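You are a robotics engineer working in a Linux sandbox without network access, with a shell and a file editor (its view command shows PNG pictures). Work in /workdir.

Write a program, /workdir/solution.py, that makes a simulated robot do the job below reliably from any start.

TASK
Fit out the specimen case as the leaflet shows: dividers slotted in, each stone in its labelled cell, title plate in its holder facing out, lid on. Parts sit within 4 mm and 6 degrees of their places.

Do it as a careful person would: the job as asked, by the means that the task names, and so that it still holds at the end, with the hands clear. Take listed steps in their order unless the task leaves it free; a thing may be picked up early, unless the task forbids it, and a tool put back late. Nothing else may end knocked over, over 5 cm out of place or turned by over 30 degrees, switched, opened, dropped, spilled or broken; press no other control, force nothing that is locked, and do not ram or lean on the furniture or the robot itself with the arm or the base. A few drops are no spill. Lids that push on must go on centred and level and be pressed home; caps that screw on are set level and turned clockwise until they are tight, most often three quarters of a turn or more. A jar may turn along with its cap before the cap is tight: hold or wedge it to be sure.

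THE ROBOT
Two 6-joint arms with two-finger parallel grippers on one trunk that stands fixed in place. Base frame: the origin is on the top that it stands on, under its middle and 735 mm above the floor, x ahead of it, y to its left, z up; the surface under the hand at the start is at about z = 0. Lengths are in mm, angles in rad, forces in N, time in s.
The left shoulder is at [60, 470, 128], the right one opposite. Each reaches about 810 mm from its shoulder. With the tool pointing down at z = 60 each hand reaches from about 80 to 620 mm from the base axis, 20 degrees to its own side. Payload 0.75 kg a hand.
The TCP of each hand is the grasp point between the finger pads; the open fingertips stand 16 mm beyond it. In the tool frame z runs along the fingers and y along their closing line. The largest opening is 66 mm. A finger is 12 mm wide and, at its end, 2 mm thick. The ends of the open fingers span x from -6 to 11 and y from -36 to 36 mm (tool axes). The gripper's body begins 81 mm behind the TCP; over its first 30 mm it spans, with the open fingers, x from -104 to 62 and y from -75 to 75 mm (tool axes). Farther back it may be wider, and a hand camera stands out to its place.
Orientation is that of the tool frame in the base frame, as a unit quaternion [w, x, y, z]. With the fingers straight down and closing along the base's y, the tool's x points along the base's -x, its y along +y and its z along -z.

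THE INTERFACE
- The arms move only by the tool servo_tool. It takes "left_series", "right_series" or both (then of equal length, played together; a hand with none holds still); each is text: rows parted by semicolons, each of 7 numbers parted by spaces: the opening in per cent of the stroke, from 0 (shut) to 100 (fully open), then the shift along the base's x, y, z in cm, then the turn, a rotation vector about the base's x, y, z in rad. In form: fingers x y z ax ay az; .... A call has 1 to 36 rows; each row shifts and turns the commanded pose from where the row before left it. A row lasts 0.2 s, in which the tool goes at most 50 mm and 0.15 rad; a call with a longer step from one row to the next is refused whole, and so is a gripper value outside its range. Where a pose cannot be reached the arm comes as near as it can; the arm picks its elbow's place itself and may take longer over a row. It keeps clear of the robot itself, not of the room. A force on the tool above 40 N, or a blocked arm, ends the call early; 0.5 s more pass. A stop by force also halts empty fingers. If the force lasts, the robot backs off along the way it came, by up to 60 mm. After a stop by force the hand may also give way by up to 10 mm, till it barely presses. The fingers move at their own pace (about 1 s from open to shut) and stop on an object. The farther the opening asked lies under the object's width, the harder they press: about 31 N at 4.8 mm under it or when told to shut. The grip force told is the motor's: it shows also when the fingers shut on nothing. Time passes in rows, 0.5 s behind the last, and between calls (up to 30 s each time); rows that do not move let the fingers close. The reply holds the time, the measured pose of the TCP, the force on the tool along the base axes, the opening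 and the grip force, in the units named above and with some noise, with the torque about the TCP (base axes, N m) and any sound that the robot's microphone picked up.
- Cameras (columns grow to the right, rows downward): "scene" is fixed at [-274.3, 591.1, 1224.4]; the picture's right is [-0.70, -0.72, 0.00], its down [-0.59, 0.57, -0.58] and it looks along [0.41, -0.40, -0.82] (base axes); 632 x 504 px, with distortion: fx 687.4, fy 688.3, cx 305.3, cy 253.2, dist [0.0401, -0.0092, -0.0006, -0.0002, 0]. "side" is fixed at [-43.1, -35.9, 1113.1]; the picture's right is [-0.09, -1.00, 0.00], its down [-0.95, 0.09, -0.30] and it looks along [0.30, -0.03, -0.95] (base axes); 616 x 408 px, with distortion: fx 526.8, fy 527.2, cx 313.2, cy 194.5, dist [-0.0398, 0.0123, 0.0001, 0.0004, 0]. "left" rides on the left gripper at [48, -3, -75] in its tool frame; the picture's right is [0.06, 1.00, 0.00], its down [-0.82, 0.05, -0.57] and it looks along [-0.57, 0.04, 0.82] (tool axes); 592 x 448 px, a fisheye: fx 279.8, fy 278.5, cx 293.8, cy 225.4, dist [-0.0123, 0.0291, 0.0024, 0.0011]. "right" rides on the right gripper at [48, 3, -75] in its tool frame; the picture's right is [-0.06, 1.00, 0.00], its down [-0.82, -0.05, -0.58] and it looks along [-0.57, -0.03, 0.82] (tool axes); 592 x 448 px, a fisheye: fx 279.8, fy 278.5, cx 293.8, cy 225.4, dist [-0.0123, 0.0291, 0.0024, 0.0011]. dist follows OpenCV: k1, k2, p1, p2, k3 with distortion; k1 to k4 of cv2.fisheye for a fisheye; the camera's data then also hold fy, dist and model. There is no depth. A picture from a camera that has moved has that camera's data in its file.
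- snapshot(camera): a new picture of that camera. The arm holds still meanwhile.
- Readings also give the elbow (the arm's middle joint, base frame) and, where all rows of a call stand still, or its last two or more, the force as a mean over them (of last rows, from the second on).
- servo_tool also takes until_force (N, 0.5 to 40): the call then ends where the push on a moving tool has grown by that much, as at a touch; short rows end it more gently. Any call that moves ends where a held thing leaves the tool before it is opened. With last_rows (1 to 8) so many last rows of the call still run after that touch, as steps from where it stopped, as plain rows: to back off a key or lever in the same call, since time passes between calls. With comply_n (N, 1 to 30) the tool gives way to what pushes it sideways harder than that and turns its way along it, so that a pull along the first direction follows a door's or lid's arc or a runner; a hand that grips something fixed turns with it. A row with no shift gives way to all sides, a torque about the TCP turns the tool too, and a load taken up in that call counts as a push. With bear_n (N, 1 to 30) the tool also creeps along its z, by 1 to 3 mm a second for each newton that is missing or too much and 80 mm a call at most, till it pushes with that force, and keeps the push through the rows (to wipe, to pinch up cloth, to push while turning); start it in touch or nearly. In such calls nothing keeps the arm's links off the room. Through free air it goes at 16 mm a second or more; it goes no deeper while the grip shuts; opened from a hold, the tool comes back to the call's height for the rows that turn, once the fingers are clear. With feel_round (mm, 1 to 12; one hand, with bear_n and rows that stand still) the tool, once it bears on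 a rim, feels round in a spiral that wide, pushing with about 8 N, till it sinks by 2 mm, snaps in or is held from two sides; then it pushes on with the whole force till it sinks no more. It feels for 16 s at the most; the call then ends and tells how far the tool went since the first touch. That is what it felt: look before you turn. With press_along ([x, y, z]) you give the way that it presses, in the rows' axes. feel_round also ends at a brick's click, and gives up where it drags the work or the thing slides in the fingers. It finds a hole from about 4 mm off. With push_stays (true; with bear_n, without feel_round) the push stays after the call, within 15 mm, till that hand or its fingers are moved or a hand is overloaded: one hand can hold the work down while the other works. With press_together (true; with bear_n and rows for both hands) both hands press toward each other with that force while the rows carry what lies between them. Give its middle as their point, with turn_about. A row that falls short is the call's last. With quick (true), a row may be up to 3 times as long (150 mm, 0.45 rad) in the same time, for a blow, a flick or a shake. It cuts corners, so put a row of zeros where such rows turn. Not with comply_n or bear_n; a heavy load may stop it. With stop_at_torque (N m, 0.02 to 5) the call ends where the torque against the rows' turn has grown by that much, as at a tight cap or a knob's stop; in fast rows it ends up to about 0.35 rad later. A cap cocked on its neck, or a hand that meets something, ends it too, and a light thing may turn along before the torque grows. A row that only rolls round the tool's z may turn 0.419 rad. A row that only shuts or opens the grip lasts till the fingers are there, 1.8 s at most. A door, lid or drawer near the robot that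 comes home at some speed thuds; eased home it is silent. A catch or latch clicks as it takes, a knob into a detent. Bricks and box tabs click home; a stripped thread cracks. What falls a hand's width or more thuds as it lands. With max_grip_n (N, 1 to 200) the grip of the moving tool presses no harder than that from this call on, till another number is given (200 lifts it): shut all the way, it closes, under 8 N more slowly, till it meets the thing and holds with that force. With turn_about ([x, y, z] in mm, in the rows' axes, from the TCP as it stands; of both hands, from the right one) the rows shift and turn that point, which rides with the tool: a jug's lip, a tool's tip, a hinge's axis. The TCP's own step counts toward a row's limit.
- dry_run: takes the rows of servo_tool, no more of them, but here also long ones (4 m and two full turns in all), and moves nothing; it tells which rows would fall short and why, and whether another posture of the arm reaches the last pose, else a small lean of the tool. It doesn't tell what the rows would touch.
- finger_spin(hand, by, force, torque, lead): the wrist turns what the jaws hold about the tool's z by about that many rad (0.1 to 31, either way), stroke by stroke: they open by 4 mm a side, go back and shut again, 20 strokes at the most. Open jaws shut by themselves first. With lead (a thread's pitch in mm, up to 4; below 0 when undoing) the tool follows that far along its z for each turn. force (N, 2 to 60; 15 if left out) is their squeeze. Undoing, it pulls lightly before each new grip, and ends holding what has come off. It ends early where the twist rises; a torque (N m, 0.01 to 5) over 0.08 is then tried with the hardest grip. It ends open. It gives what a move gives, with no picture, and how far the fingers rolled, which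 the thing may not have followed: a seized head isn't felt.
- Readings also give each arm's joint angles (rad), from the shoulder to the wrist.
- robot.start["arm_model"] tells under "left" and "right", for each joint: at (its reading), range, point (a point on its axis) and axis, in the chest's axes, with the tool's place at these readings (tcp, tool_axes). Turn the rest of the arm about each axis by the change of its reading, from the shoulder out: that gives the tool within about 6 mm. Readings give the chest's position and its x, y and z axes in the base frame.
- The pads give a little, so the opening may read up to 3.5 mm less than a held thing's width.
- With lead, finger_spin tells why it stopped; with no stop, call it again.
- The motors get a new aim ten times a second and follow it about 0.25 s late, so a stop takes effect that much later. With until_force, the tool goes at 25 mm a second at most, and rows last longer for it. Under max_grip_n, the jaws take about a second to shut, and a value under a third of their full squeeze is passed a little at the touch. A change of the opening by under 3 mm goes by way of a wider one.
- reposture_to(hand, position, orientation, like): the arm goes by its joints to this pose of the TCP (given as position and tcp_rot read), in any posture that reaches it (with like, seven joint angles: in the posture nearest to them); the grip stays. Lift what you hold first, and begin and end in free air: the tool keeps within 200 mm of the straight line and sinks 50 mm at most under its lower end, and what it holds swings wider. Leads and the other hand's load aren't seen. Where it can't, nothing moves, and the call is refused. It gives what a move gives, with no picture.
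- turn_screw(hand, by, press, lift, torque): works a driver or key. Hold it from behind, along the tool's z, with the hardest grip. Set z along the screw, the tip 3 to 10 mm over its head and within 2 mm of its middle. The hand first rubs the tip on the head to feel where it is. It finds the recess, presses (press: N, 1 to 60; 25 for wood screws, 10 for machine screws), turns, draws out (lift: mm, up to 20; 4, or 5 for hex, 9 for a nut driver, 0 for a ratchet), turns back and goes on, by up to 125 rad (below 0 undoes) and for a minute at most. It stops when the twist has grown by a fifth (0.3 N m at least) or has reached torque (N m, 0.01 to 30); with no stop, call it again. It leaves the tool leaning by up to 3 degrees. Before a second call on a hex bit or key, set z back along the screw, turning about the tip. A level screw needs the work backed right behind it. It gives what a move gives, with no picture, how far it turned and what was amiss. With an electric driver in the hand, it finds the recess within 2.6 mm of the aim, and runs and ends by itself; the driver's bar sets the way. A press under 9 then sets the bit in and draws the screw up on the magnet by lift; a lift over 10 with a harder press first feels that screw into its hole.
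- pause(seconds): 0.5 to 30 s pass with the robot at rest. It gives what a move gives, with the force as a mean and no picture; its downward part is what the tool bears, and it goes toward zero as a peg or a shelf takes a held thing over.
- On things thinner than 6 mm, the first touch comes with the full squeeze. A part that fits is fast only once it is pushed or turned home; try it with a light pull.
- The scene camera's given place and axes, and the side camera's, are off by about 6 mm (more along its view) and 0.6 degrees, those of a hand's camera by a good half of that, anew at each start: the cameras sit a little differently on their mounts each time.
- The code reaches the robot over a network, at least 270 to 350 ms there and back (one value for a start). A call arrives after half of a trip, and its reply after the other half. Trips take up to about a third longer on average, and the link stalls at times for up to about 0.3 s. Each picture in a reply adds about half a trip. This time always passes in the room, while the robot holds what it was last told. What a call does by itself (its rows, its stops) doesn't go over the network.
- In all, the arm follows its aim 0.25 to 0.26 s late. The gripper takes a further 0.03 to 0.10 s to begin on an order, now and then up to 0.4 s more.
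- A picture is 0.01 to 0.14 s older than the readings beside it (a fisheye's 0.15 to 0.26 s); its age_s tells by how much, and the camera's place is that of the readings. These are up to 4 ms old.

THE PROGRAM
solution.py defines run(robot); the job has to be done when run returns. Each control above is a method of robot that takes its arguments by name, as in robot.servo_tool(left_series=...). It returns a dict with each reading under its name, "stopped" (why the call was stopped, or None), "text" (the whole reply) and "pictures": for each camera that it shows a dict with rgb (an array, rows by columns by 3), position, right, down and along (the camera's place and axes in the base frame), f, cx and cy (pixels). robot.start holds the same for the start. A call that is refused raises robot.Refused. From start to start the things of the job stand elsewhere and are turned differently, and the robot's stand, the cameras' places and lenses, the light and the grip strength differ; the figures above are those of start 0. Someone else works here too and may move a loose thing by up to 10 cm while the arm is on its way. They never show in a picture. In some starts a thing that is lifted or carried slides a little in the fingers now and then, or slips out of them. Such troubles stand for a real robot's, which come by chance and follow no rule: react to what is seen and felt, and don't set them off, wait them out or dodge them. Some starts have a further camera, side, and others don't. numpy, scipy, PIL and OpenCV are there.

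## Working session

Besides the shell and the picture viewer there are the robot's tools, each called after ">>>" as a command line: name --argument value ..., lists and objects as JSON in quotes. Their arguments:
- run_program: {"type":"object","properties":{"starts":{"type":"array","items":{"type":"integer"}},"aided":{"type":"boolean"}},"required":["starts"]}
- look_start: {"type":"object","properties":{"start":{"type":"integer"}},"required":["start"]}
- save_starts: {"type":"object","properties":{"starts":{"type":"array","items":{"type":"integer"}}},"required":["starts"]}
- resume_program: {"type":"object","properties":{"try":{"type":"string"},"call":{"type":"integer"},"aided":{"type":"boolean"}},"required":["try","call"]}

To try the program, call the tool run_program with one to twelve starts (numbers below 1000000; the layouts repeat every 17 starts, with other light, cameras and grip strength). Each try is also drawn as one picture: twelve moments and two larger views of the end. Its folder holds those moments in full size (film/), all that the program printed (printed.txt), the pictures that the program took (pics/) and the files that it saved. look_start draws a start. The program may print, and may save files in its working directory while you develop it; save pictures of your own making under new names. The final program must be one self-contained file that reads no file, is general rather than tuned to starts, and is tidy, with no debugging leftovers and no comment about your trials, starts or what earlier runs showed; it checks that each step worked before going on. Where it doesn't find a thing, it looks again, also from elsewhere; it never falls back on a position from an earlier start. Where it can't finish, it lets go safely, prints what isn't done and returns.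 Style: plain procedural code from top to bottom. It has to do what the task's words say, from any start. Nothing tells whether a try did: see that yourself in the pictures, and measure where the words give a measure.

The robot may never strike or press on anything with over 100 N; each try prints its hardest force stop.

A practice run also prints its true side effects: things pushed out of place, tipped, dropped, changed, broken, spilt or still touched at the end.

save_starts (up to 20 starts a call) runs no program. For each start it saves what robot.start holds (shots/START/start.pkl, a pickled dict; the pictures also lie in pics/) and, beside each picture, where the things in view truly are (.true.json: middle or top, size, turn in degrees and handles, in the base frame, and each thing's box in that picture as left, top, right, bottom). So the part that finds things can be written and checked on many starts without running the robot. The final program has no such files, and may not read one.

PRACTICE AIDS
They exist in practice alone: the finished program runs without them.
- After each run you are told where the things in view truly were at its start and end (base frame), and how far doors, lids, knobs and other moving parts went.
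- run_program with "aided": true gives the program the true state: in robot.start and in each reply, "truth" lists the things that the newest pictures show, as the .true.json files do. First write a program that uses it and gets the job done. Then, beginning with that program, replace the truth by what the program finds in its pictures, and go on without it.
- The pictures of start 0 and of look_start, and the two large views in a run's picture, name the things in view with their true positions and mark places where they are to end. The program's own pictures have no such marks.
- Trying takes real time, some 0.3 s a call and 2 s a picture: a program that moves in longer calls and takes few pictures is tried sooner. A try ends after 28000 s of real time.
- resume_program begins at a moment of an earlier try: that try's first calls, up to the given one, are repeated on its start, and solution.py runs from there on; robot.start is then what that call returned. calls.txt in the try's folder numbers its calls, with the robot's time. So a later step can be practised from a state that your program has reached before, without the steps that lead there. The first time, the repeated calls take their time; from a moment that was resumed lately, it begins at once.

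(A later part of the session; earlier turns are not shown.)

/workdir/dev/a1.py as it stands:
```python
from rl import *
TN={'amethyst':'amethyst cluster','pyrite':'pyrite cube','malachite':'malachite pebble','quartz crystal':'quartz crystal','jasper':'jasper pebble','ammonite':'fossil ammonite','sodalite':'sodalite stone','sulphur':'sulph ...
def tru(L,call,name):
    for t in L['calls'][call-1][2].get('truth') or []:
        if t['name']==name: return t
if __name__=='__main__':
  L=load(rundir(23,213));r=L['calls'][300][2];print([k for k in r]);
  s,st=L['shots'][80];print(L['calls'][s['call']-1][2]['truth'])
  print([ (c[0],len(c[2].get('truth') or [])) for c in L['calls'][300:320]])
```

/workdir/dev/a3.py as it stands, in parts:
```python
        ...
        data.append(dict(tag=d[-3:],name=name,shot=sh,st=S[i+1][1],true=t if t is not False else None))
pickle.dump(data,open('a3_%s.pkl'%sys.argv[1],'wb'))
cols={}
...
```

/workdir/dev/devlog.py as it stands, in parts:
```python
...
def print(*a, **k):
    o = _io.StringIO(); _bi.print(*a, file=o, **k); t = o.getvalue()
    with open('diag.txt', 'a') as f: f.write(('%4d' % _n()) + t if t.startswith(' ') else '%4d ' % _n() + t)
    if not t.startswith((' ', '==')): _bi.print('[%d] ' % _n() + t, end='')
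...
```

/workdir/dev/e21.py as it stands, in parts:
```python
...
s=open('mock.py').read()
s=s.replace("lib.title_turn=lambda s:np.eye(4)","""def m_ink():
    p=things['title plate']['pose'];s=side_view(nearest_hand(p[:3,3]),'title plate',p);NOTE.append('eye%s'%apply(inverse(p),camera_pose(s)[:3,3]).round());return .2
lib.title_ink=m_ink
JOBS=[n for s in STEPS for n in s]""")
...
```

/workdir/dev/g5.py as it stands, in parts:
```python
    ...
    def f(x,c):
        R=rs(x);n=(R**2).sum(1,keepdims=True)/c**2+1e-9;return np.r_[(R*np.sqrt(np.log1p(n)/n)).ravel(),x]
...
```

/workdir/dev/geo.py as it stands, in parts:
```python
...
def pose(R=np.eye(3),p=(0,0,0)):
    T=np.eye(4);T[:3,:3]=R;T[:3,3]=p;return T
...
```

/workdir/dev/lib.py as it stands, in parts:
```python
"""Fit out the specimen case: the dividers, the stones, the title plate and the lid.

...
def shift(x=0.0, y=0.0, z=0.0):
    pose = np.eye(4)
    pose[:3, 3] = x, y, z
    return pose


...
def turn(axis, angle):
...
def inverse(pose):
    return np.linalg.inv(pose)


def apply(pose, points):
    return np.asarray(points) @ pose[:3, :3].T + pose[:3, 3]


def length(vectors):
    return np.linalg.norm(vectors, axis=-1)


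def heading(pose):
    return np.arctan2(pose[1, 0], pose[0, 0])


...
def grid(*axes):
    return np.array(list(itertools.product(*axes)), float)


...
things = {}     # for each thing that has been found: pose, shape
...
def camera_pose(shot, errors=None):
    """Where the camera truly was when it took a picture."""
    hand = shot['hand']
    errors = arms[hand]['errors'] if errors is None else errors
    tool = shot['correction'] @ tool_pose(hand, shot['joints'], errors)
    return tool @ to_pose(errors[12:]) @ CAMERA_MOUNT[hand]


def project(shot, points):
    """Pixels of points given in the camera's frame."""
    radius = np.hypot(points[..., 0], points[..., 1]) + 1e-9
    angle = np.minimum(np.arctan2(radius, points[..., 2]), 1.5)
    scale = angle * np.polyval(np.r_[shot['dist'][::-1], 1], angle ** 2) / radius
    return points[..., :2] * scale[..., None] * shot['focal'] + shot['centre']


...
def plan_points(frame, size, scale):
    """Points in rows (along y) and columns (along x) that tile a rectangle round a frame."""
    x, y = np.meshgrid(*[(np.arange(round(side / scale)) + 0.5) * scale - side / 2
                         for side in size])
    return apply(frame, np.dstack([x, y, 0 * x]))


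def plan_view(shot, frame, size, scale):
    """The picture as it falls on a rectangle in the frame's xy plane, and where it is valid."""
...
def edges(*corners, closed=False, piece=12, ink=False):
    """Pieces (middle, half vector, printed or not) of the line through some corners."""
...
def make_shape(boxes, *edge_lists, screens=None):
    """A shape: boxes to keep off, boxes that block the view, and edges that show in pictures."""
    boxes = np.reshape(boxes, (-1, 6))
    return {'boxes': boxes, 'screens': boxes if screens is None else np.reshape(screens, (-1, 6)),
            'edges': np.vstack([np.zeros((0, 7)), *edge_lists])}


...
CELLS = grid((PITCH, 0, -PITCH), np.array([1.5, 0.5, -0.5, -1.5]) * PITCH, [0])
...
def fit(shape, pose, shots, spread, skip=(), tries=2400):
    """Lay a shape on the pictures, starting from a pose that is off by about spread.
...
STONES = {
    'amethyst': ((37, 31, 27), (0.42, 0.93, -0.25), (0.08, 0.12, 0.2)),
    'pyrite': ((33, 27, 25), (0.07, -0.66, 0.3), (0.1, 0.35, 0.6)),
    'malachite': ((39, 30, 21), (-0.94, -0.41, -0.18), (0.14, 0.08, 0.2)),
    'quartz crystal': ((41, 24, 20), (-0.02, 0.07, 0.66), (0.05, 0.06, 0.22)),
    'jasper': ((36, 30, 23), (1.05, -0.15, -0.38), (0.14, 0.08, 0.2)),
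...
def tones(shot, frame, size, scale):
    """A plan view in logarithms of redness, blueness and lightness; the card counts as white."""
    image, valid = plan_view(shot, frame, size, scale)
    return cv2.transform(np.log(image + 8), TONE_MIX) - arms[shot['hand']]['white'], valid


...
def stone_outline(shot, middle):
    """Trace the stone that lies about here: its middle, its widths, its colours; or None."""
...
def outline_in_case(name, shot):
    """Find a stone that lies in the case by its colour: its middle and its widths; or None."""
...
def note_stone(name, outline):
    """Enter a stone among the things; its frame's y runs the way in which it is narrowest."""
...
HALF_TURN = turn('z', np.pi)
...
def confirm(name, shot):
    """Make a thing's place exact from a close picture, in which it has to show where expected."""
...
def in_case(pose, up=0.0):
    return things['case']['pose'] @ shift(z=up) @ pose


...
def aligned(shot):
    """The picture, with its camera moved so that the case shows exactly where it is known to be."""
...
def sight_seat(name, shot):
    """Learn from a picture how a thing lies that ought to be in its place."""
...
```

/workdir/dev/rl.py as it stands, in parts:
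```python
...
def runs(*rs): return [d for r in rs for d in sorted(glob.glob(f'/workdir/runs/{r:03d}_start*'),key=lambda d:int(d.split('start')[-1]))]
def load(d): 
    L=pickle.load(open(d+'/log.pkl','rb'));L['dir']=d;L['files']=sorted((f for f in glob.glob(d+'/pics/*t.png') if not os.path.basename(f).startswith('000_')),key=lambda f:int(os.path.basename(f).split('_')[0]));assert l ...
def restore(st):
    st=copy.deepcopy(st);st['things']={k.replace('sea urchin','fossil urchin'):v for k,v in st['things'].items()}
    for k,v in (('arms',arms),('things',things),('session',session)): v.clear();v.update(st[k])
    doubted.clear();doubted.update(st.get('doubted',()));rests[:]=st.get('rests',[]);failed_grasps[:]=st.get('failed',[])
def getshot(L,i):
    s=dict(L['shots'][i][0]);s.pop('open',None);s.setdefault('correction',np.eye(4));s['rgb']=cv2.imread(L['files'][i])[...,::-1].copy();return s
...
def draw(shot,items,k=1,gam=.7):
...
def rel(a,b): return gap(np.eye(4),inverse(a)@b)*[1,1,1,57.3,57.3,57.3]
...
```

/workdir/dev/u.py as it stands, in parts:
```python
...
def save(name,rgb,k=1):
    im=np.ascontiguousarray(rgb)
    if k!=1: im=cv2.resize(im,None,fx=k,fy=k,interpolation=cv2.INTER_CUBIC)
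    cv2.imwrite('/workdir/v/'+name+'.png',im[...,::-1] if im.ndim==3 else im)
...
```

View /workdir/v/a.png

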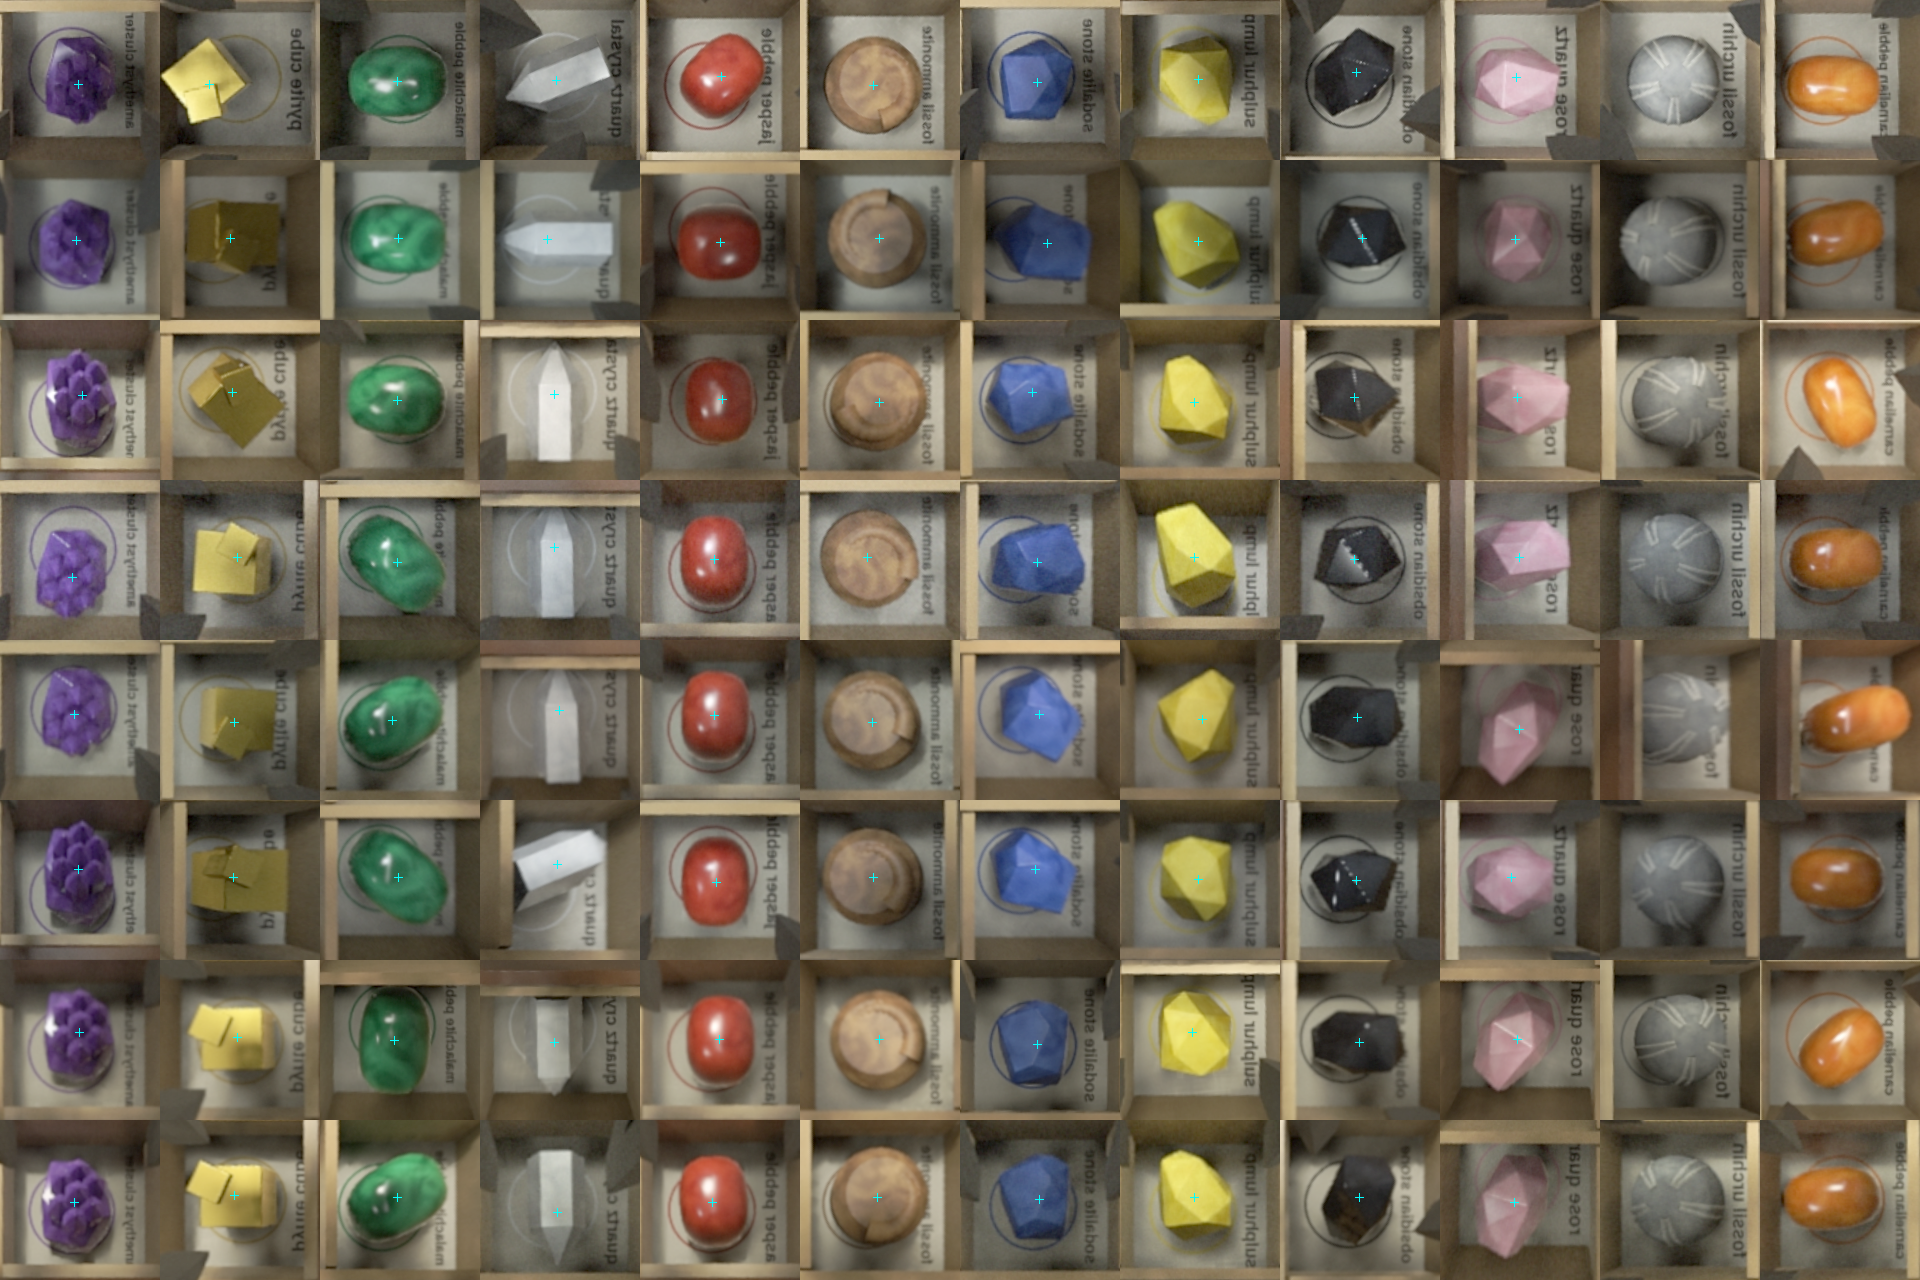

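```bash
cd /workdir/dev; export OMP_NUM_THREADS=1; cat > a4.py <<'E'
from a1 import *
import sys,lib,builtins
lib.print=lambda *a,**k:None
data=[r for k in sys.argv[1:] for r in pickle.load(open('a3_%s.pkl'%k,'rb'))]
def m_col(n,sh):
    o=outline_in_case(n,sh);note_stone(n,o);return things[n]['pose'][:3,3],None
def m_trace(n,sh):
    p,_=m_col(n,sh);o=stone_outline(sh,p)
    return (o['middle'] if o else p),None
def m_cut(n,sh):
    p,_=m_col(n,sh);F=shift(*p)@turn('z',heading(things['case']['pose']))
    im,valid=plan_view(sh,F,(64,64),.5);P=plan_points(F,(64,64),.5);r=length(P-p)
    view=cv2.GaussianBlur(tones(sh,F,(64,64),.5)[0],(0,0),1.0)
    lab=np.uint8((128+(view-view[r<8].mean(0))*(220,180,90)).clip(0,255))
    L_,W_,_=STONES[n][0]
    mask=np.select([r<W_/2-6,r<W_/2,r<L_/2+7],[cv2.GC_FGD,cv2.GC_PR_FGD,cv2.GC_PR_BGD],cv2.GC_BGD).astype(np.uint8)
    cv2.setRNGSeed(0);cv2.grabCut(lab,mask,None,None,None,3,cv2.GC_INIT_WITH_MASK)
    fg=cv2.morphologyEx(mask&1,cv2.MORPH_OPEN,np.ones((5,5)))
    _,lb=cv2.connectedComponents(fg);fg=lb==lb[64,64]
    c=cv2.minEnclosingCircle(np.float32(P[fg][:,:2]))[0]
    return np.r_[c,p[2]],P[fg]
def evaluate(m,show=False):
    E={};cols={}
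    for r in data:
        restore(r['st']);n=r['name'];sh=dict(r['shot'])
        p,pts=m(n,sh);q=apply(inverse(things['case']['pose']),p)[:2]
        if r['true'] is not None: E.setdefault(n,[]).append(turn('z',-r['true'][2])[:2,:2]@(r['true'][:2]-q))
        if show:
            cell=CELLS[list(STONES).index(n)];F=in_case(shift(*cell+(0,0,STONES[n][0][2]/2)))
            im=np.uint8(255*(plan_view(sh,F,(64,64),.4)[0]/255).clip(0,1)**.6);px=lambda w:np.int32((apply(inverse(F),w)[...,:2]+32)/.4)
            if pts is not None: cv2.polylines(im,[cv2.convexHull(px(pts))],True,(0,255,0))
            cv2.drawMarker(im,px(p).tolist(),(255,0,255),1,7)
            if r['true'] is not None: cv2.drawMarker(im,px(apply(things['case']['pose'],np.r_[r['true'][:2],0])).tolist(),(0,255,255),0,9)
            cols.setdefault(r['tag'],{})[n]=im
    print(m.__name__,'rms',np.sqrt((np.vstack(list(E.values()))**2).mean()).round(2))
    for n,e in E.items(): e=np.array(e);print('  %-15s'%n,e.mean(0).round(1),e.std(0).round(1),length(e).max().round(1))
    if show: u.save('a',u.grid([c.get(n,np.zeros((160,160,3),np.uint8)) for c in list(cols.values())[:8] for n in STONES],12))
if __name__=='__main__':
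    evaluate(m_trace);evaluate(m_cut,True)
E
time python a4.py 23
```

```text
m_trace rms 3.85
  amethyst        [-0.3  5.7] [4.7 3.4] 11.0
  pyrite          [2.4 1.4] [3.4 1.1] 10.6
  malachite       [ 1.1 -2.3] [1.4 4.2] 8.3
  quartz crystal  [ 4.9 -1.8] [3.4 4.2] 11.1
  jasper          [0.3 1.4] [1.2 5.8] 10.1
  ammonite        [ 1.2 -2.5] [2.5 2.1] 5.7
  sodalite        [-1.9  3.6] [2.  2.1] 7.8
  sulphur         [ 0.7 -0.5] [1.  1.2] 3.7
  obsidian        [ 2.2 -1.5] [2.1 2.7] 6.9
  rose quartz     [ 0.7 -1.5] [3.4 3.2] 7.0
m_cut rms 1.96
  amethyst        [-0.7  1.7] [0.9 1. ] 3.5
  pyrite          [1.4 1.1] [1.9 1.1] 3.8
  malachite       [ 0.4 -0.6] [1.  1.1] 3.3
  quartz crystal  [ 4.6 -0.4] [4.6 1.5] 9.4
  jasper          [0.3 0.2] [0.5 0.5] 1.4
  ammonite        [-0.  -0.2] [0.5 0.6] 1.3
  sodalite        [-0.1  0.7] [0.5 0.8] 1.9
  sulphur         [1.5 0.1] [1.8 1. ] 4.5
  obsidian        [-0.   0.7] [0.6 0.4] 1.8
  rose quartz     [-0.5  0.1] [1.2 1.8] 3.8
real	0m13.457s
user	0m12.801s
sys	0m0.639s
```

View /workdir/v/a.png

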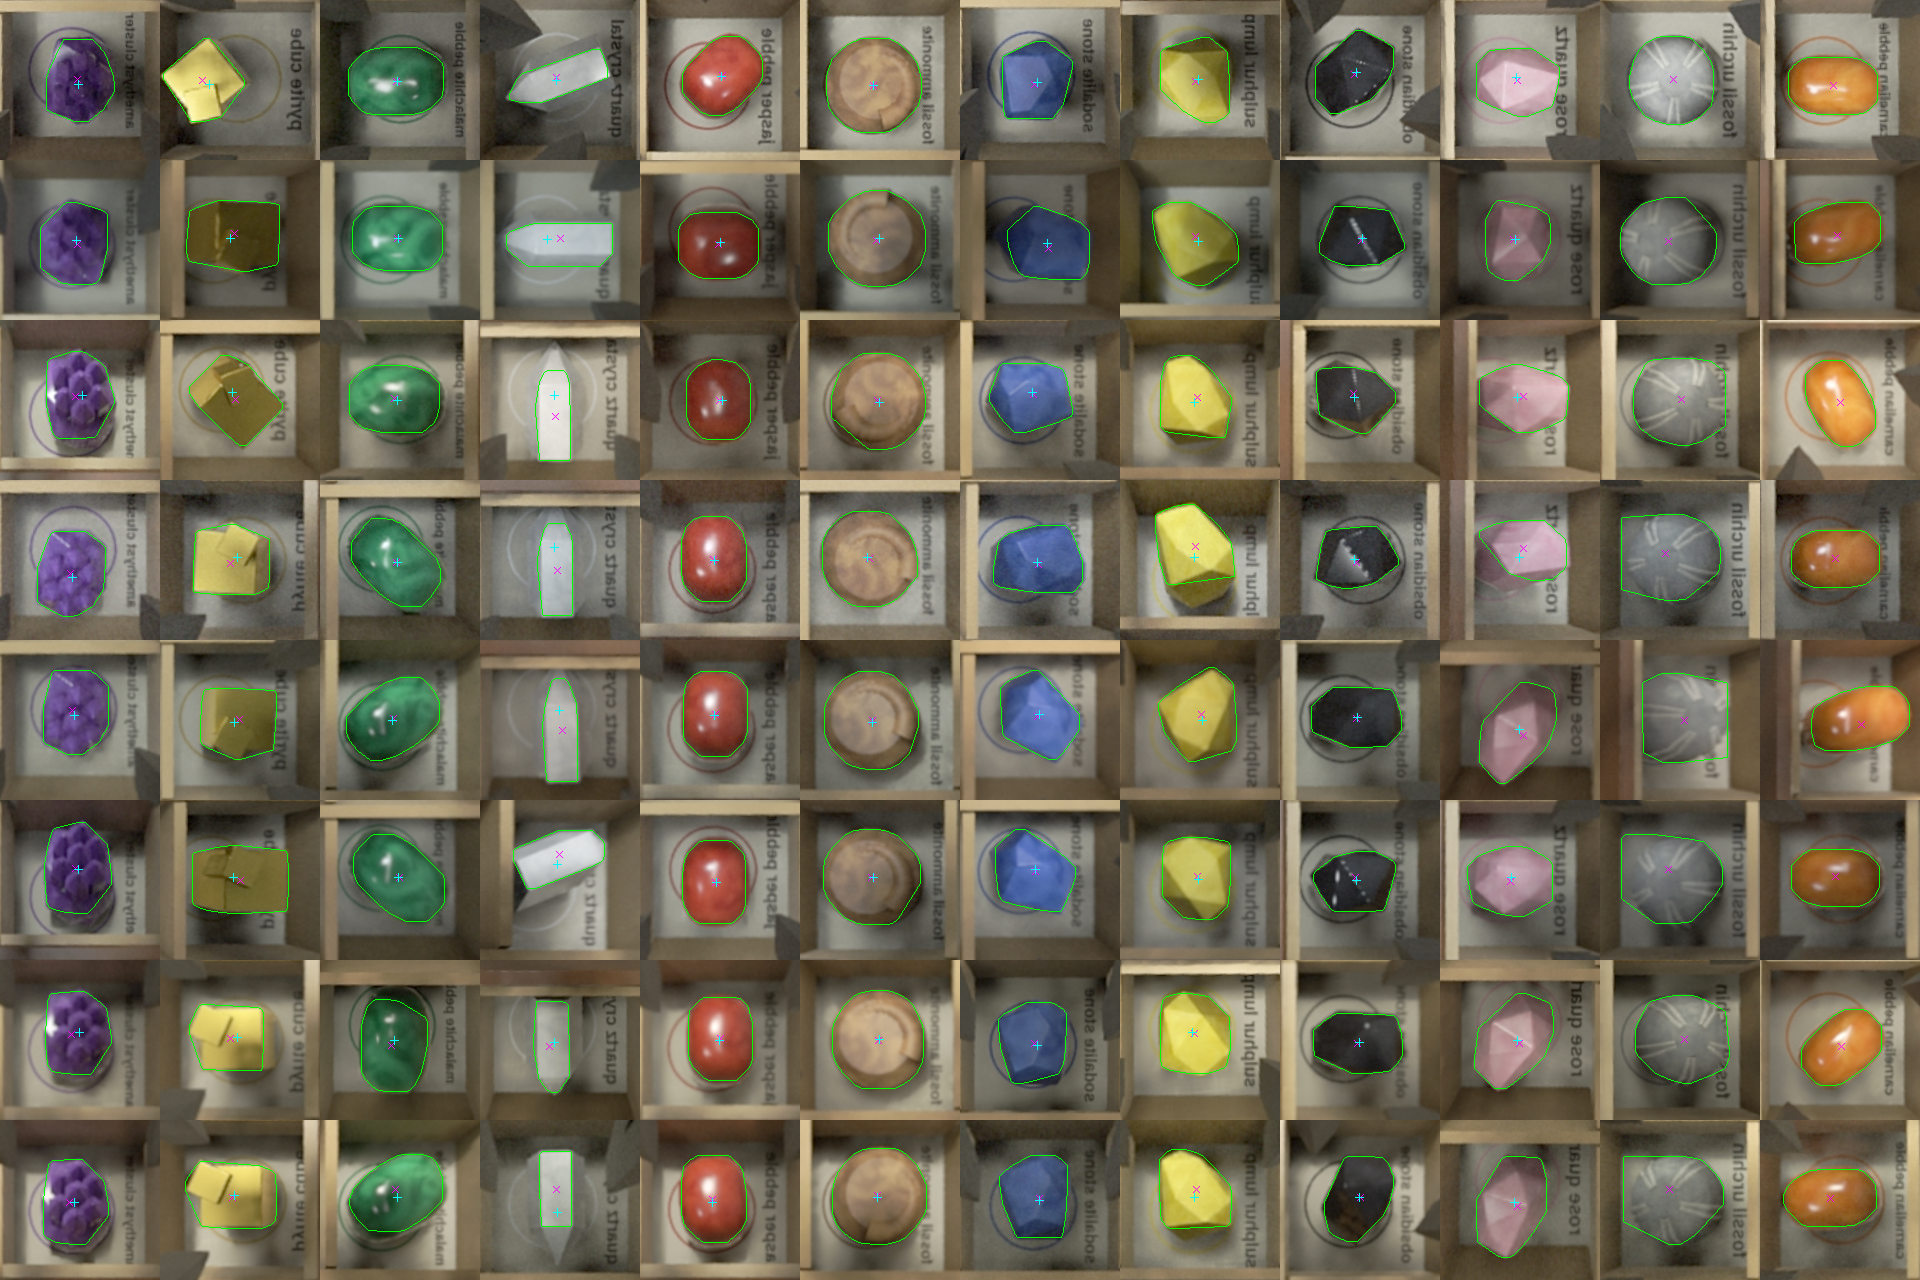

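```bash
cd /workdir/dev; export OMP_NUM_THREADS=1; sed -n 1,75p ../parts/45_shapes.py; cat ../parts/50_fit.py; cat > a5.py <<'E'
from a1 import *
import lib
lib.print=lambda *a,**k:None
ims=[]
for d in runs(23):
    L=load(d);S=L['shots']
    for i,(s,st) in enumerate(S[:-1]):
        h=s['hand'];name=st['arms'][h]['held']
        if name!='quartz crystal' or S[i+1][1]['arms'][h]['held']: continue
        for j in (i-1,i+1):
            restore(S[j][1]);sh=getshot(L,j);t=tru(L,sh['call'],name)
            if j==i-1: confirm(name,sh)
            else: sh=aligned(sh)
            F=shift(*things[name]['pose'][:2,3],t['centre'][2]+10)@turn('z',np.radians(t['yaw']))
            im=np.uint8(255*(plan_view(sh,F,(64,48),.2)[0]/255).clip(0,1)**.6)
            e=apply(inverse(F),camera_pose(sh)[:3,3]);ims.append(cv2.putText(im,str(np.int32(e)),(3,15),0,.5,(255,0,255)))
u.save('a',u.grid(ims,6))
E
python a5.py
```

```text
# --------------------------------------------------------------------------
# The shapes of the job's things
# --------------------------------------------------------------------------

def edges(*corners, closed=False, piece=12, ink=False):
    """Pieces (middle, half vector, printed or not) of the line through some corners."""
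    corners = np.array(corners, float)
    pieces = []
    for start, end in zip(corners, np.roll(corners, -1, axis=0) if closed else corners[1:]):
        count = max(1, round(length(end - start) / piece))
        pieces += [np.r_[start + (end - start) * (index + 0.5) / count,
                         (end - start) * 0.42 / count, ink] for index in range(count)]
    return np.array(pieces)


def rectangle(half_x, half_y, z, **options):
    return edges((half_x, half_y, z), (-half_x, half_y, z), (-half_x, -half_y, z),
                 (half_x, -half_y, z), closed=True, **options)


def circle(x, y, z, radius, count=14, **options):
    angles = np.arange(count) * 2 * np.pi / count
    radius /= np.cos(np.pi / count) ** 0.7
    return edges(*np.c_[x + radius * np.cos(angles), y + radius * np.sin(angles), 0 * angles + z],
                 closed=True, piece=99, **options)


def make_shape(boxes, *edge_lists, screens=None):
    """A shape: boxes to keep off, boxes that block the view, and edges that show in pictures."""
    boxes = np.reshape(boxes, (-1, 6))
    return {'boxes': boxes, 'screens': boxes if screens is None else np.reshape(screens, (-1, 6)),
            'edges': np.vstack([np.zeros((0, 7)), *edge_lists])}


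# The outline of the open fingers as a hand's camera sees it, in the tool frame.
FINGERS = make_shape([(0, 0, -200, 1, 1, 1)], *[line for s in (-1, 1) for line in (
    edges((6.7, 33 * s, 16), (0.2, 33 * s, 16), piece=2.2),
    edges((-1.9, 33 * s, 14), (-6.5, 33 * s, -14), piece=6),
    edges((8.9, 35 * s, 14), (13.2, 45 * s, -8), piece=5))])

# The case's frame lies on the middle of its card, x away from the plate holder.
CARD_HEIGHT, LINER_HEIGHT, RIM_HEIGHT, PITCH = 19.4, 33.6, 41.6, 62.0
CELLS = grid((PITCH, 0, -PITCH), np.array([1.5, 0.5, -0.5, -1.5]) * PITCH, [0])
RING_OFFSET, RING_RADIUS = -3.1, 18.6
# How much each cell's ring darkens the card in red, green and blue.
RING_INKS = np.array([(6, 8, 4), (3, 4, 9), (7, 4, 6), (1, 1, 1), (3, 6.5, 7), (4, 6, 7),
                      (7, 6, 3), (0, 0.5, 9), (1, 1, 1), (1, 9, 4), (1, 1, 1), (1, 5, 9)])
CASE_WALLS = [wall for s in (-1, 1) for wall in (
    box((96 * s, 102 * s), (-133, 133), (-10, RIM_HEIGHT)),
    box((-102, 102), (127 * s, 133 * s), (-10, RIM_HEIGHT)),
    box((91 * s, 96 * s), (-127, 127), (0, LINER_HEIGHT)),
    box((-96, 96), (122 * s, 127 * s), (0, LINER_HEIGHT)))]
HOLDER_POSTS = [post for s in (-1, 1) for post in (
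    box((-109.3, -107.3), (29.5 * s, 39.5 * s), (-8, 17.5)),
    box((-109.3, -102), (36.3 * s, 39.5 * s), (-8, 17.5)))]
RINGS = make_shape(CASE_WALLS, *[circle(*cell, RING_RADIUS, ink=True) for cell in CELLS])
CASE = make_shape(
    [*CASE_WALLS, box((-96, 96), (-127, 127), (-10, 0)),
     box((-109.3, -102), (-39.5, 39.5), (-8, 17.5))],
    *[circle(*cell + (RING_OFFSET, 0, 0), RING_RADIUS, ink=True) for cell in CELLS],
    rectangle(102, 133, RIM_HEIGHT), rectangle(91, 122, LINER_HEIGHT),
    rectangle(91, 122, 0, piece=24), rectangle(102, 133, -10, piece=24),
    screens=CASE_WALLS + HOLDER_POSTS)

# The lid's frame lies on the middle of its top.
LID_BARS = [bar for s in (-1, 1) for bar in (box((83.7 * s, 95.5 * s), (-126.3, 126.3), (-8, 0)),
                                             box((-95.5, 95.5), (114.3 * s, 126.3 * s), (-8, 0)))]
KNOB = box((-7, 7), (-7, 7), (0, 21.5))
LID = make_shape([box((-95.5, 95.5), (-126.3, 126.3), (-8, 0)), KNOB],
                 rectangle(95.5, 126.3, 0), rectangle(83.7, 114.3, 0),
                 rectangle(95.5, 126.3, -8, piece=24), circle(0, 0, 21.5, 9.2, count=12),
                 screens=LID_BARS)


def slab(half_length, half_width, half_height, notches=(), notched_edge=1):
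# --------------------------------------------------------------------------
# Fitting a thing's edges to pictures
# --------------------------------------------------------------------------

def trace(shot, shape, pose, spread, skip):
    """Search across each visible edge piece of a shape for edges in the picture.

    Gives, for each piece, the offsets (pixels) and weights of the edges found, and how a
    small change of the pose, in units of spread, moves the piece across itself.
    """
    camera = camera_pose(shot)
    to_camera, eye = inverse(camera) @ pose, camera[:3, 3]
    pieces = shape['edges']
    spots = pieces[:, None, :3] + np.linspace(-1, 1, 7)[:, None] * pieces[:, None, 3:6]
    pixels = project(shot, apply(to_camera, spots))
    tangent = pixels[:, -1] - pixels[:, 0]
    seen = sample(open_view(shot), pixels, cv2.INTER_NEAREST).all(axis=1) & (length(tangent) > 2)
    for end in (0, -1):
        seen[seen] = ~(hidden(eye, apply(pose, spots[seen, end]), skip)
                       | behind(apply(inverse(pose), eye), spots[seen, end], shape['screens'], 0.3))
    if not seen.any():
        return None
    pieces, pixels, tangent = pieces[seen], pixels[seen], tangent[seen]
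    normal = tangent[:, ::-1] * [1, -1] / length(tangent)[:, None]
    moved = [project(shot, apply(to_camera @ to_pose(nudge), pieces[:, :3]))
             for nudge in np.diag(spread) / 100]
    rates = ((np.array(moved) - pixels[:, 3]) * normal).sum(axis=2).T * 100

    reach = int(np.clip(2.5 * np.percentile(length(rates), 90), 3, 45)) + 4
    offsets = np.arange(-reach, reach + 0.1, 0.5)
    band = pixels[:, :, None] + normal[:, None, None] * offsets[:, None]
    band = band.reshape(-1, len(offsets), 2)
    colours = sample(shot['rgb'].astype(np.float32), band, cv2.INTER_CUBIC)
    colours = colours.reshape(len(pieces), 7, -1, 3).mean(axis=1)
    smooth = cv2.GaussianBlur(colours, (7, 1), 1.1)
    level = cv2.blur(colours.mean(axis=2), (17, 1)) + 12
    step = length(np.roll(smooth, 1, axis=1) - np.roll(smooth, -1, axis=1))
    before, after = np.roll(smooth, 5, axis=1), np.roll(smooth, -5, axis=1)
    line = np.maximum(length(before + after - 2 * smooth) - length(before - after), 0) / 2
    ink = pieces[:, 6:] > 0
    strength = np.where(ink, length(before + after - 2 * smooth), step) / level
    low, high = np.roll(strength, 1, axis=1), np.roll(strength, -1, axis=1)
    peak = (strength > low) & (strength >= high) & (np.abs(offsets) < reach - 2.5)
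    peak &= sample(open_view(shot), band[3::7], cv2.INTER_NEAREST) > 0
    place = offsets + 0.25 * (low - high) / np.minimum(low + high - 2 * strength, -1e-6)
    contrast = np.where(ink, line / level, strength) * peak
    best = np.argsort(-contrast, axis=1)[:, :8]
    contrast = np.take_along_axis(contrast, best, axis=1)
    return {'points': pieces[:, :3], 'pixels': pixels[:, 3], 'normal': normal, 'rates': rates,
            'offsets': np.take_along_axis(place * peak, best, axis=1),
            'weights': contrast ** 2 / (contrast ** 2 + 0.06 ** 2)}


def agreement(offsets, weights, predicted, blur):
    """How well each piece lies on a picture edge, and that edge's offset."""
    match = weights * np.exp(-0.5 * np.minimum((offsets - predicted[..., None]) / blur, 9) ** 2)
    nearest = match.argmax(axis=-1)[..., None]
    return (np.take_along_axis(match, nearest, axis=-1)[..., 0],
            np.take_along_axis(np.broadcast_to(offsets, match.shape), nearest, axis=-1)[..., 0])


def best_change(rates, offsets, weights, done, tries):
    """The change of pose, in units of its spread, that lays the most pieces on edges."""
    guesses = np.zeros((1, 6))
    if tries:
        places = np.arange(-50, 50.1, 0.5)
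        table = agreement(offsets[:, None], weights[:, None], places, 1.5)[0]
        table -= cv2.blur(table, (41, 1))
        random = np.random.default_rng(0)
        for scatter in (1.0, 0.3):
            guesses = np.repeat(guesses, tries // len(guesses), axis=0)
            guesses = guesses + scatter * random.normal(size=guesses.shape)
            columns = np.clip(np.rint(guesses @ rates.T * 2).astype(int) + 100, 0, 200)
            score = table[np.arange(len(rates)), columns].sum(axis=1)
            guesses = guesses[np.argsort(-score)[:16]]
        guesses = np.vstack([guesses, np.zeros(6)])
    for blur in (2, 1.5, 1.2, 1, 0.8, 0.8, 0.8) if tries else (1, 0.8, 0.7, 0.6, 0.6):
        match, target = agreement(offsets, weights, guesses @ rates.T, blur)
        normal = np.einsum('gn,ni,nj->gij', match / blur ** 2, rates, rates) + np.eye(6)
        pull = (match * target / blur ** 2) @ rates - done
        guesses = np.linalg.solve(normal, pull[..., None])[..., 0]
    score = agreement(offsets, weights, guesses @ rates.T, 0.8)[0].sum(axis=1)
    return guesses[np.argmax(score - 0.5 * length(guesses + done) ** 2)]


def fit(shape, pose, shots, spread, skip=(), tries=2400):
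    """Lay a shape on the pictures, starting from a pose that is off by about spread.

    The spread is in the shape's axes (3 in mm, 3 in degrees). Gives the pose and a quality
    (0 to 1) that is high if the pictures confirm many edges, in every part of the shape.
    """
    spread = np.r_[spread[:3], np.radians(spread[3:])] + 1e-4
    done = np.zeros(6)
    for scale, tries in ((1, tries), (0.3, tries // 4), (0.05, 0)):
        traces = [found for shot in shots
                  if (found := trace(shot, shape, pose, spread * scale, skip))]
        if not traces:
            return pose, 0.0
        points, rates, offsets, weights = (np.vstack([found[key] for found in traces])
                                           for key in ('points', 'rates', 'offsets', 'weights'))
        scale = scale if tries else 1
        rates = rates if tries else rates / 0.05
        change = best_change(rates, offsets, weights, done * scale, tries)
        pose = pose @ to_pose(change * scale * spread)
        done += change * scale
    match = agreement(offsets, weights, rates @ change, 0.9)[0]
    part = (3 * points[:, 0] / (np.abs(shape['edges'][:, 0]).max() + 0.1) + 3).astype(int)
    shares = (np.bincount(part, match) + 6 * match.mean()) / (np.bincount(part) + 6)
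    return pose, (2 * match.mean() + shares.min()) / 3 * match.sum() / (match.sum() + 3)
```

View /workdir/v/a.png

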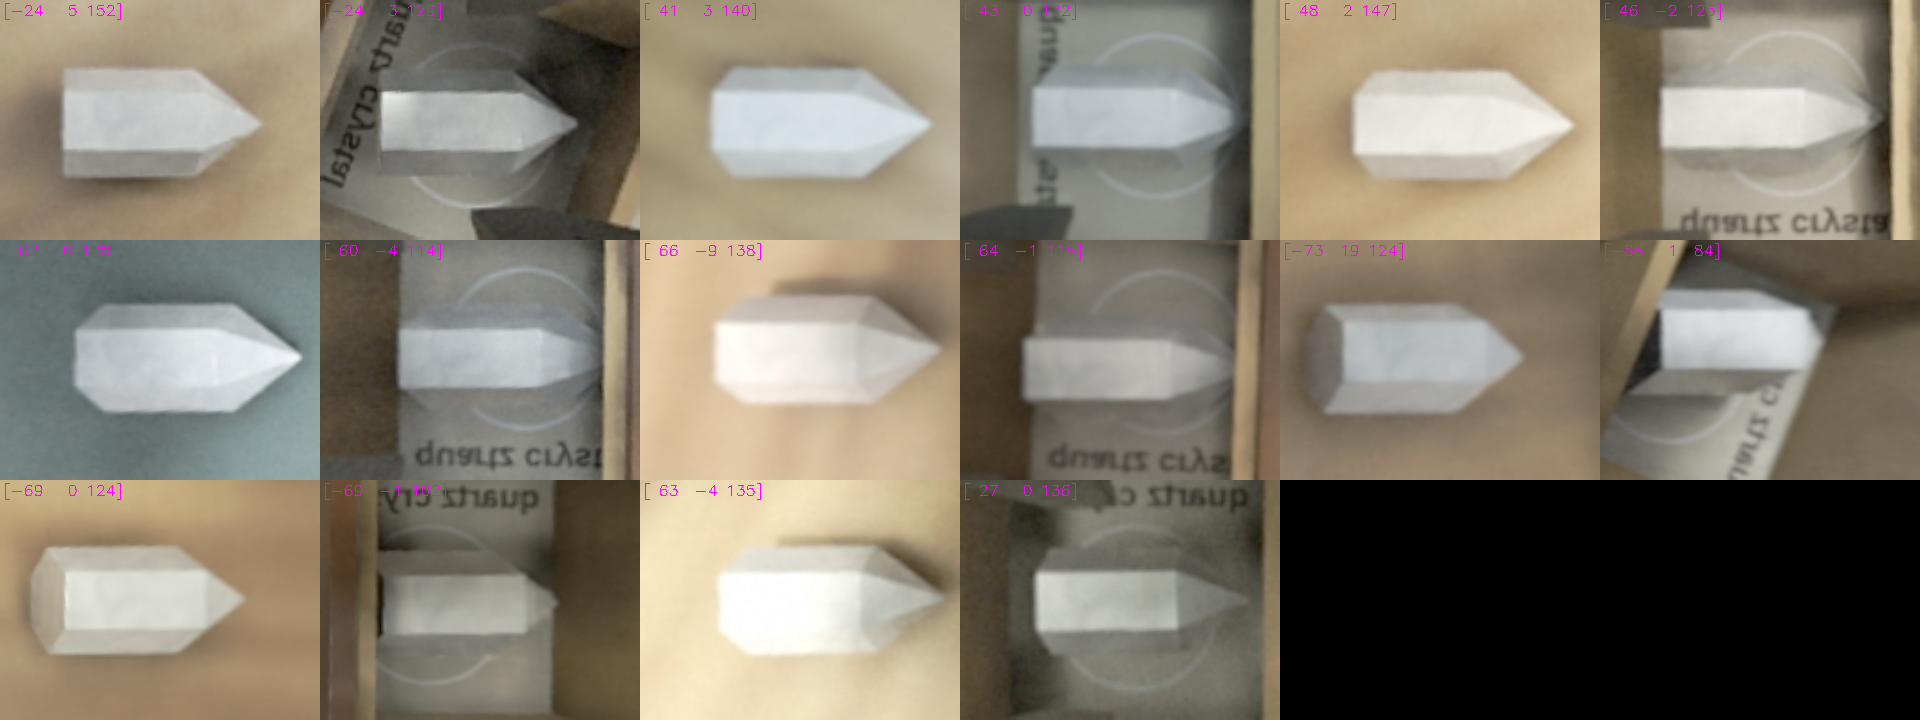

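```bash
cd /workdir/dev; export OMP_NUM_THREADS=1; cat > a6.py <<'E'
from a1 import *
import lib
lib.print=lambda *a,**k:None
SIDES=((11.5,0),(5.75,10),(-5.75,10),(-11.5,0))
CRYSTAL=make_shape([(-7,0,0,14.5,5.75,10)],*[edges((-21.5,y,z),(7,y,z),(21.5,0,0),piece=5) for y,z in SIDES],edges(*[(-21.5,y,z) for y,z in SIDES],piece=4))
def fit_crystal(pose,sh):
    return max((fit(CRYSTAL,pose@way@shift(x),[sh],(3,1.5,.3,.1,.1,6),['quartz crystal'],tries=800) for way in (np.eye(4),HALF_TURN) for x in (0,5)),key=lambda f:f[1])
ims=[]
for d in runs(23,19):
    L=load(d);S=L['shots']
    for i,(s,st) in enumerate(S[:-1]):
        h=s['hand'];name=st['arms'][h]['held']
        if name!='quartz crystal' or S[i+1][1]['arms'][h]['held']: continue
        for j in (i-1,i+1):
            restore(S[j][1]);sh=getshot(L,j);t=tru(L,sh['call'],name)
            try:
                if j==i-1: confirm(name,sh)
                else: sight_seat(name,sh);sh=aligned(sh)
            except Trouble: continue
            p0=things[name]['pose'];qs=[fit(CRYSTAL,p0@w,[sh],(3,1.5,.3,.1,.1,6),[name],tries=800)[1] for w in (np.eye(4),HALF_TURN)]
            p,q=fit_crystal(p0,sh)
            msg='%s q %.2f'%(d[-3:],q)+str(np.round(qs,2))+str(rel(p0,p)[[0,1,5]].round())
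            if t and j==i+1:
                tc=tru(L,sh['call'],'specimen case');C=shift(*tc['centre'][:2],19.4)@turn('z',np.radians(tc['yaw']+90))@shift(3.1)
                msg+=' err '+str(apply(inverse(inverse(things['case']['pose'])@p),apply(inverse(C),np.array(t['centre'])))[:2].round(1))
            print(msg)
            im=draw(sh,[(CRYSTAL,p,(255,0,255))],2);c=np.int32(project(sh,apply(inverse(camera_pose(sh)),p[None,:3,3]))[0]*2)
            ims.append(cv2.copyMakeBorder(im,100,100,100,100,0)[c[1]:c[1]+200,c[0]:c[0]+200])
u.save('a',u.grid(ims[:54],9))
E
time python a6.py
```

```text
207 q 0.80[0.8  0.29][ 2.  0. -1.]
207 q 0.77[0.41 0.77][ -3.  -0. 178.] err [-0.1 -0.4]
210 q 0.78[0.31 0.78][ -4.  -0. 180.]
210 q 0.61[0.28 0.61][  -6.   -2. -178.] err [-0.5 -0.3]
212 q 0.79[0.79 0.35][4. 1. 2.]
212 q 0.59[0.59 0.23][6. 2. 0.] err [-0.2  0.1]
213 q 0.79[0.33 0.79][ -5.   0. 179.]
213 q 0.63[0.63 0.44][ 7.  2. -1.] err [-0.1 -0.5]
214 q 0.68[0.21 0.68][  -4.    1. -176.]
214 q 0.52[0.52 0.37][ 6.  1. -2.] err [ 0.8 -0.3]
215 q 0.70[0.26 0.7 ][ -2.   2. 180.]
215 q 0.68[0.68 0.3 ][-3.  2. -7.] err [1.8 0.5]
217 q 0.86[0.86 0.35][ 2. -0.  1.]
217 q 0.71[0.71 0.28][-0. -3.  6.] err [ 0.3 -0.3]
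218 q 0.63[0.37 0.63][  -5.   -1. -177.]
218 q 0.70[0.5  0.35][-10.   1. 178.] err [-0.1 -0.2]
127 q 0.72[0.31 0.72][  -4.   -0. -178.]
127 q 0.56[0.56 0.21][ 4.  2. -0.]
128 q 0.80[0.38 0.8 ][ -5.   0. 179.]
128 q 0.66[0.41 0.66][ -9.  -0. 180.]
129 q 0.67[0.24 0.67][  -5.    1. -177.]
129 q 0.69[0.38 0.45][  -9.    1. -180.]
130 q 0.51[0.26 0.51][ -3.   1. 179.]
130 q 0.75[0.75 0.41][2. 3. 0.]
133 q 0.76[0.44 0.76][  -5.   -0. -177.]
133 q 0.70[0.4  0.39][  -9.    1. -179.]
134 q 0.70[0.27 0.7 ][  -5.    1. -178.]
134 q 0.74[0.33 0.74][ -7.   3. 173.]
136 q 0.73[0.27 0.73][  -1.    0. -177.]
136 q 0.68[0.57 0.68][  -4.    2. -179.]
139 q 0.73[0.73 0.33][ 2. -1. -2.]
139 q 0.76[0.42 0.76][ -4.   0. 179.]
142 q 0.86[0.36 0.86][  -4.    0. -180.]
142 q 0.82[0.54 0.82][  -5.    1. -176.]
148 q 0.81[0.81 0.25][ 0. -1. -3.]
148 q 0.71[0.35 0.71][ -3.   2. 179.]
real	0m8.561s
user	0m8.233s
sys	0m0.308s
```

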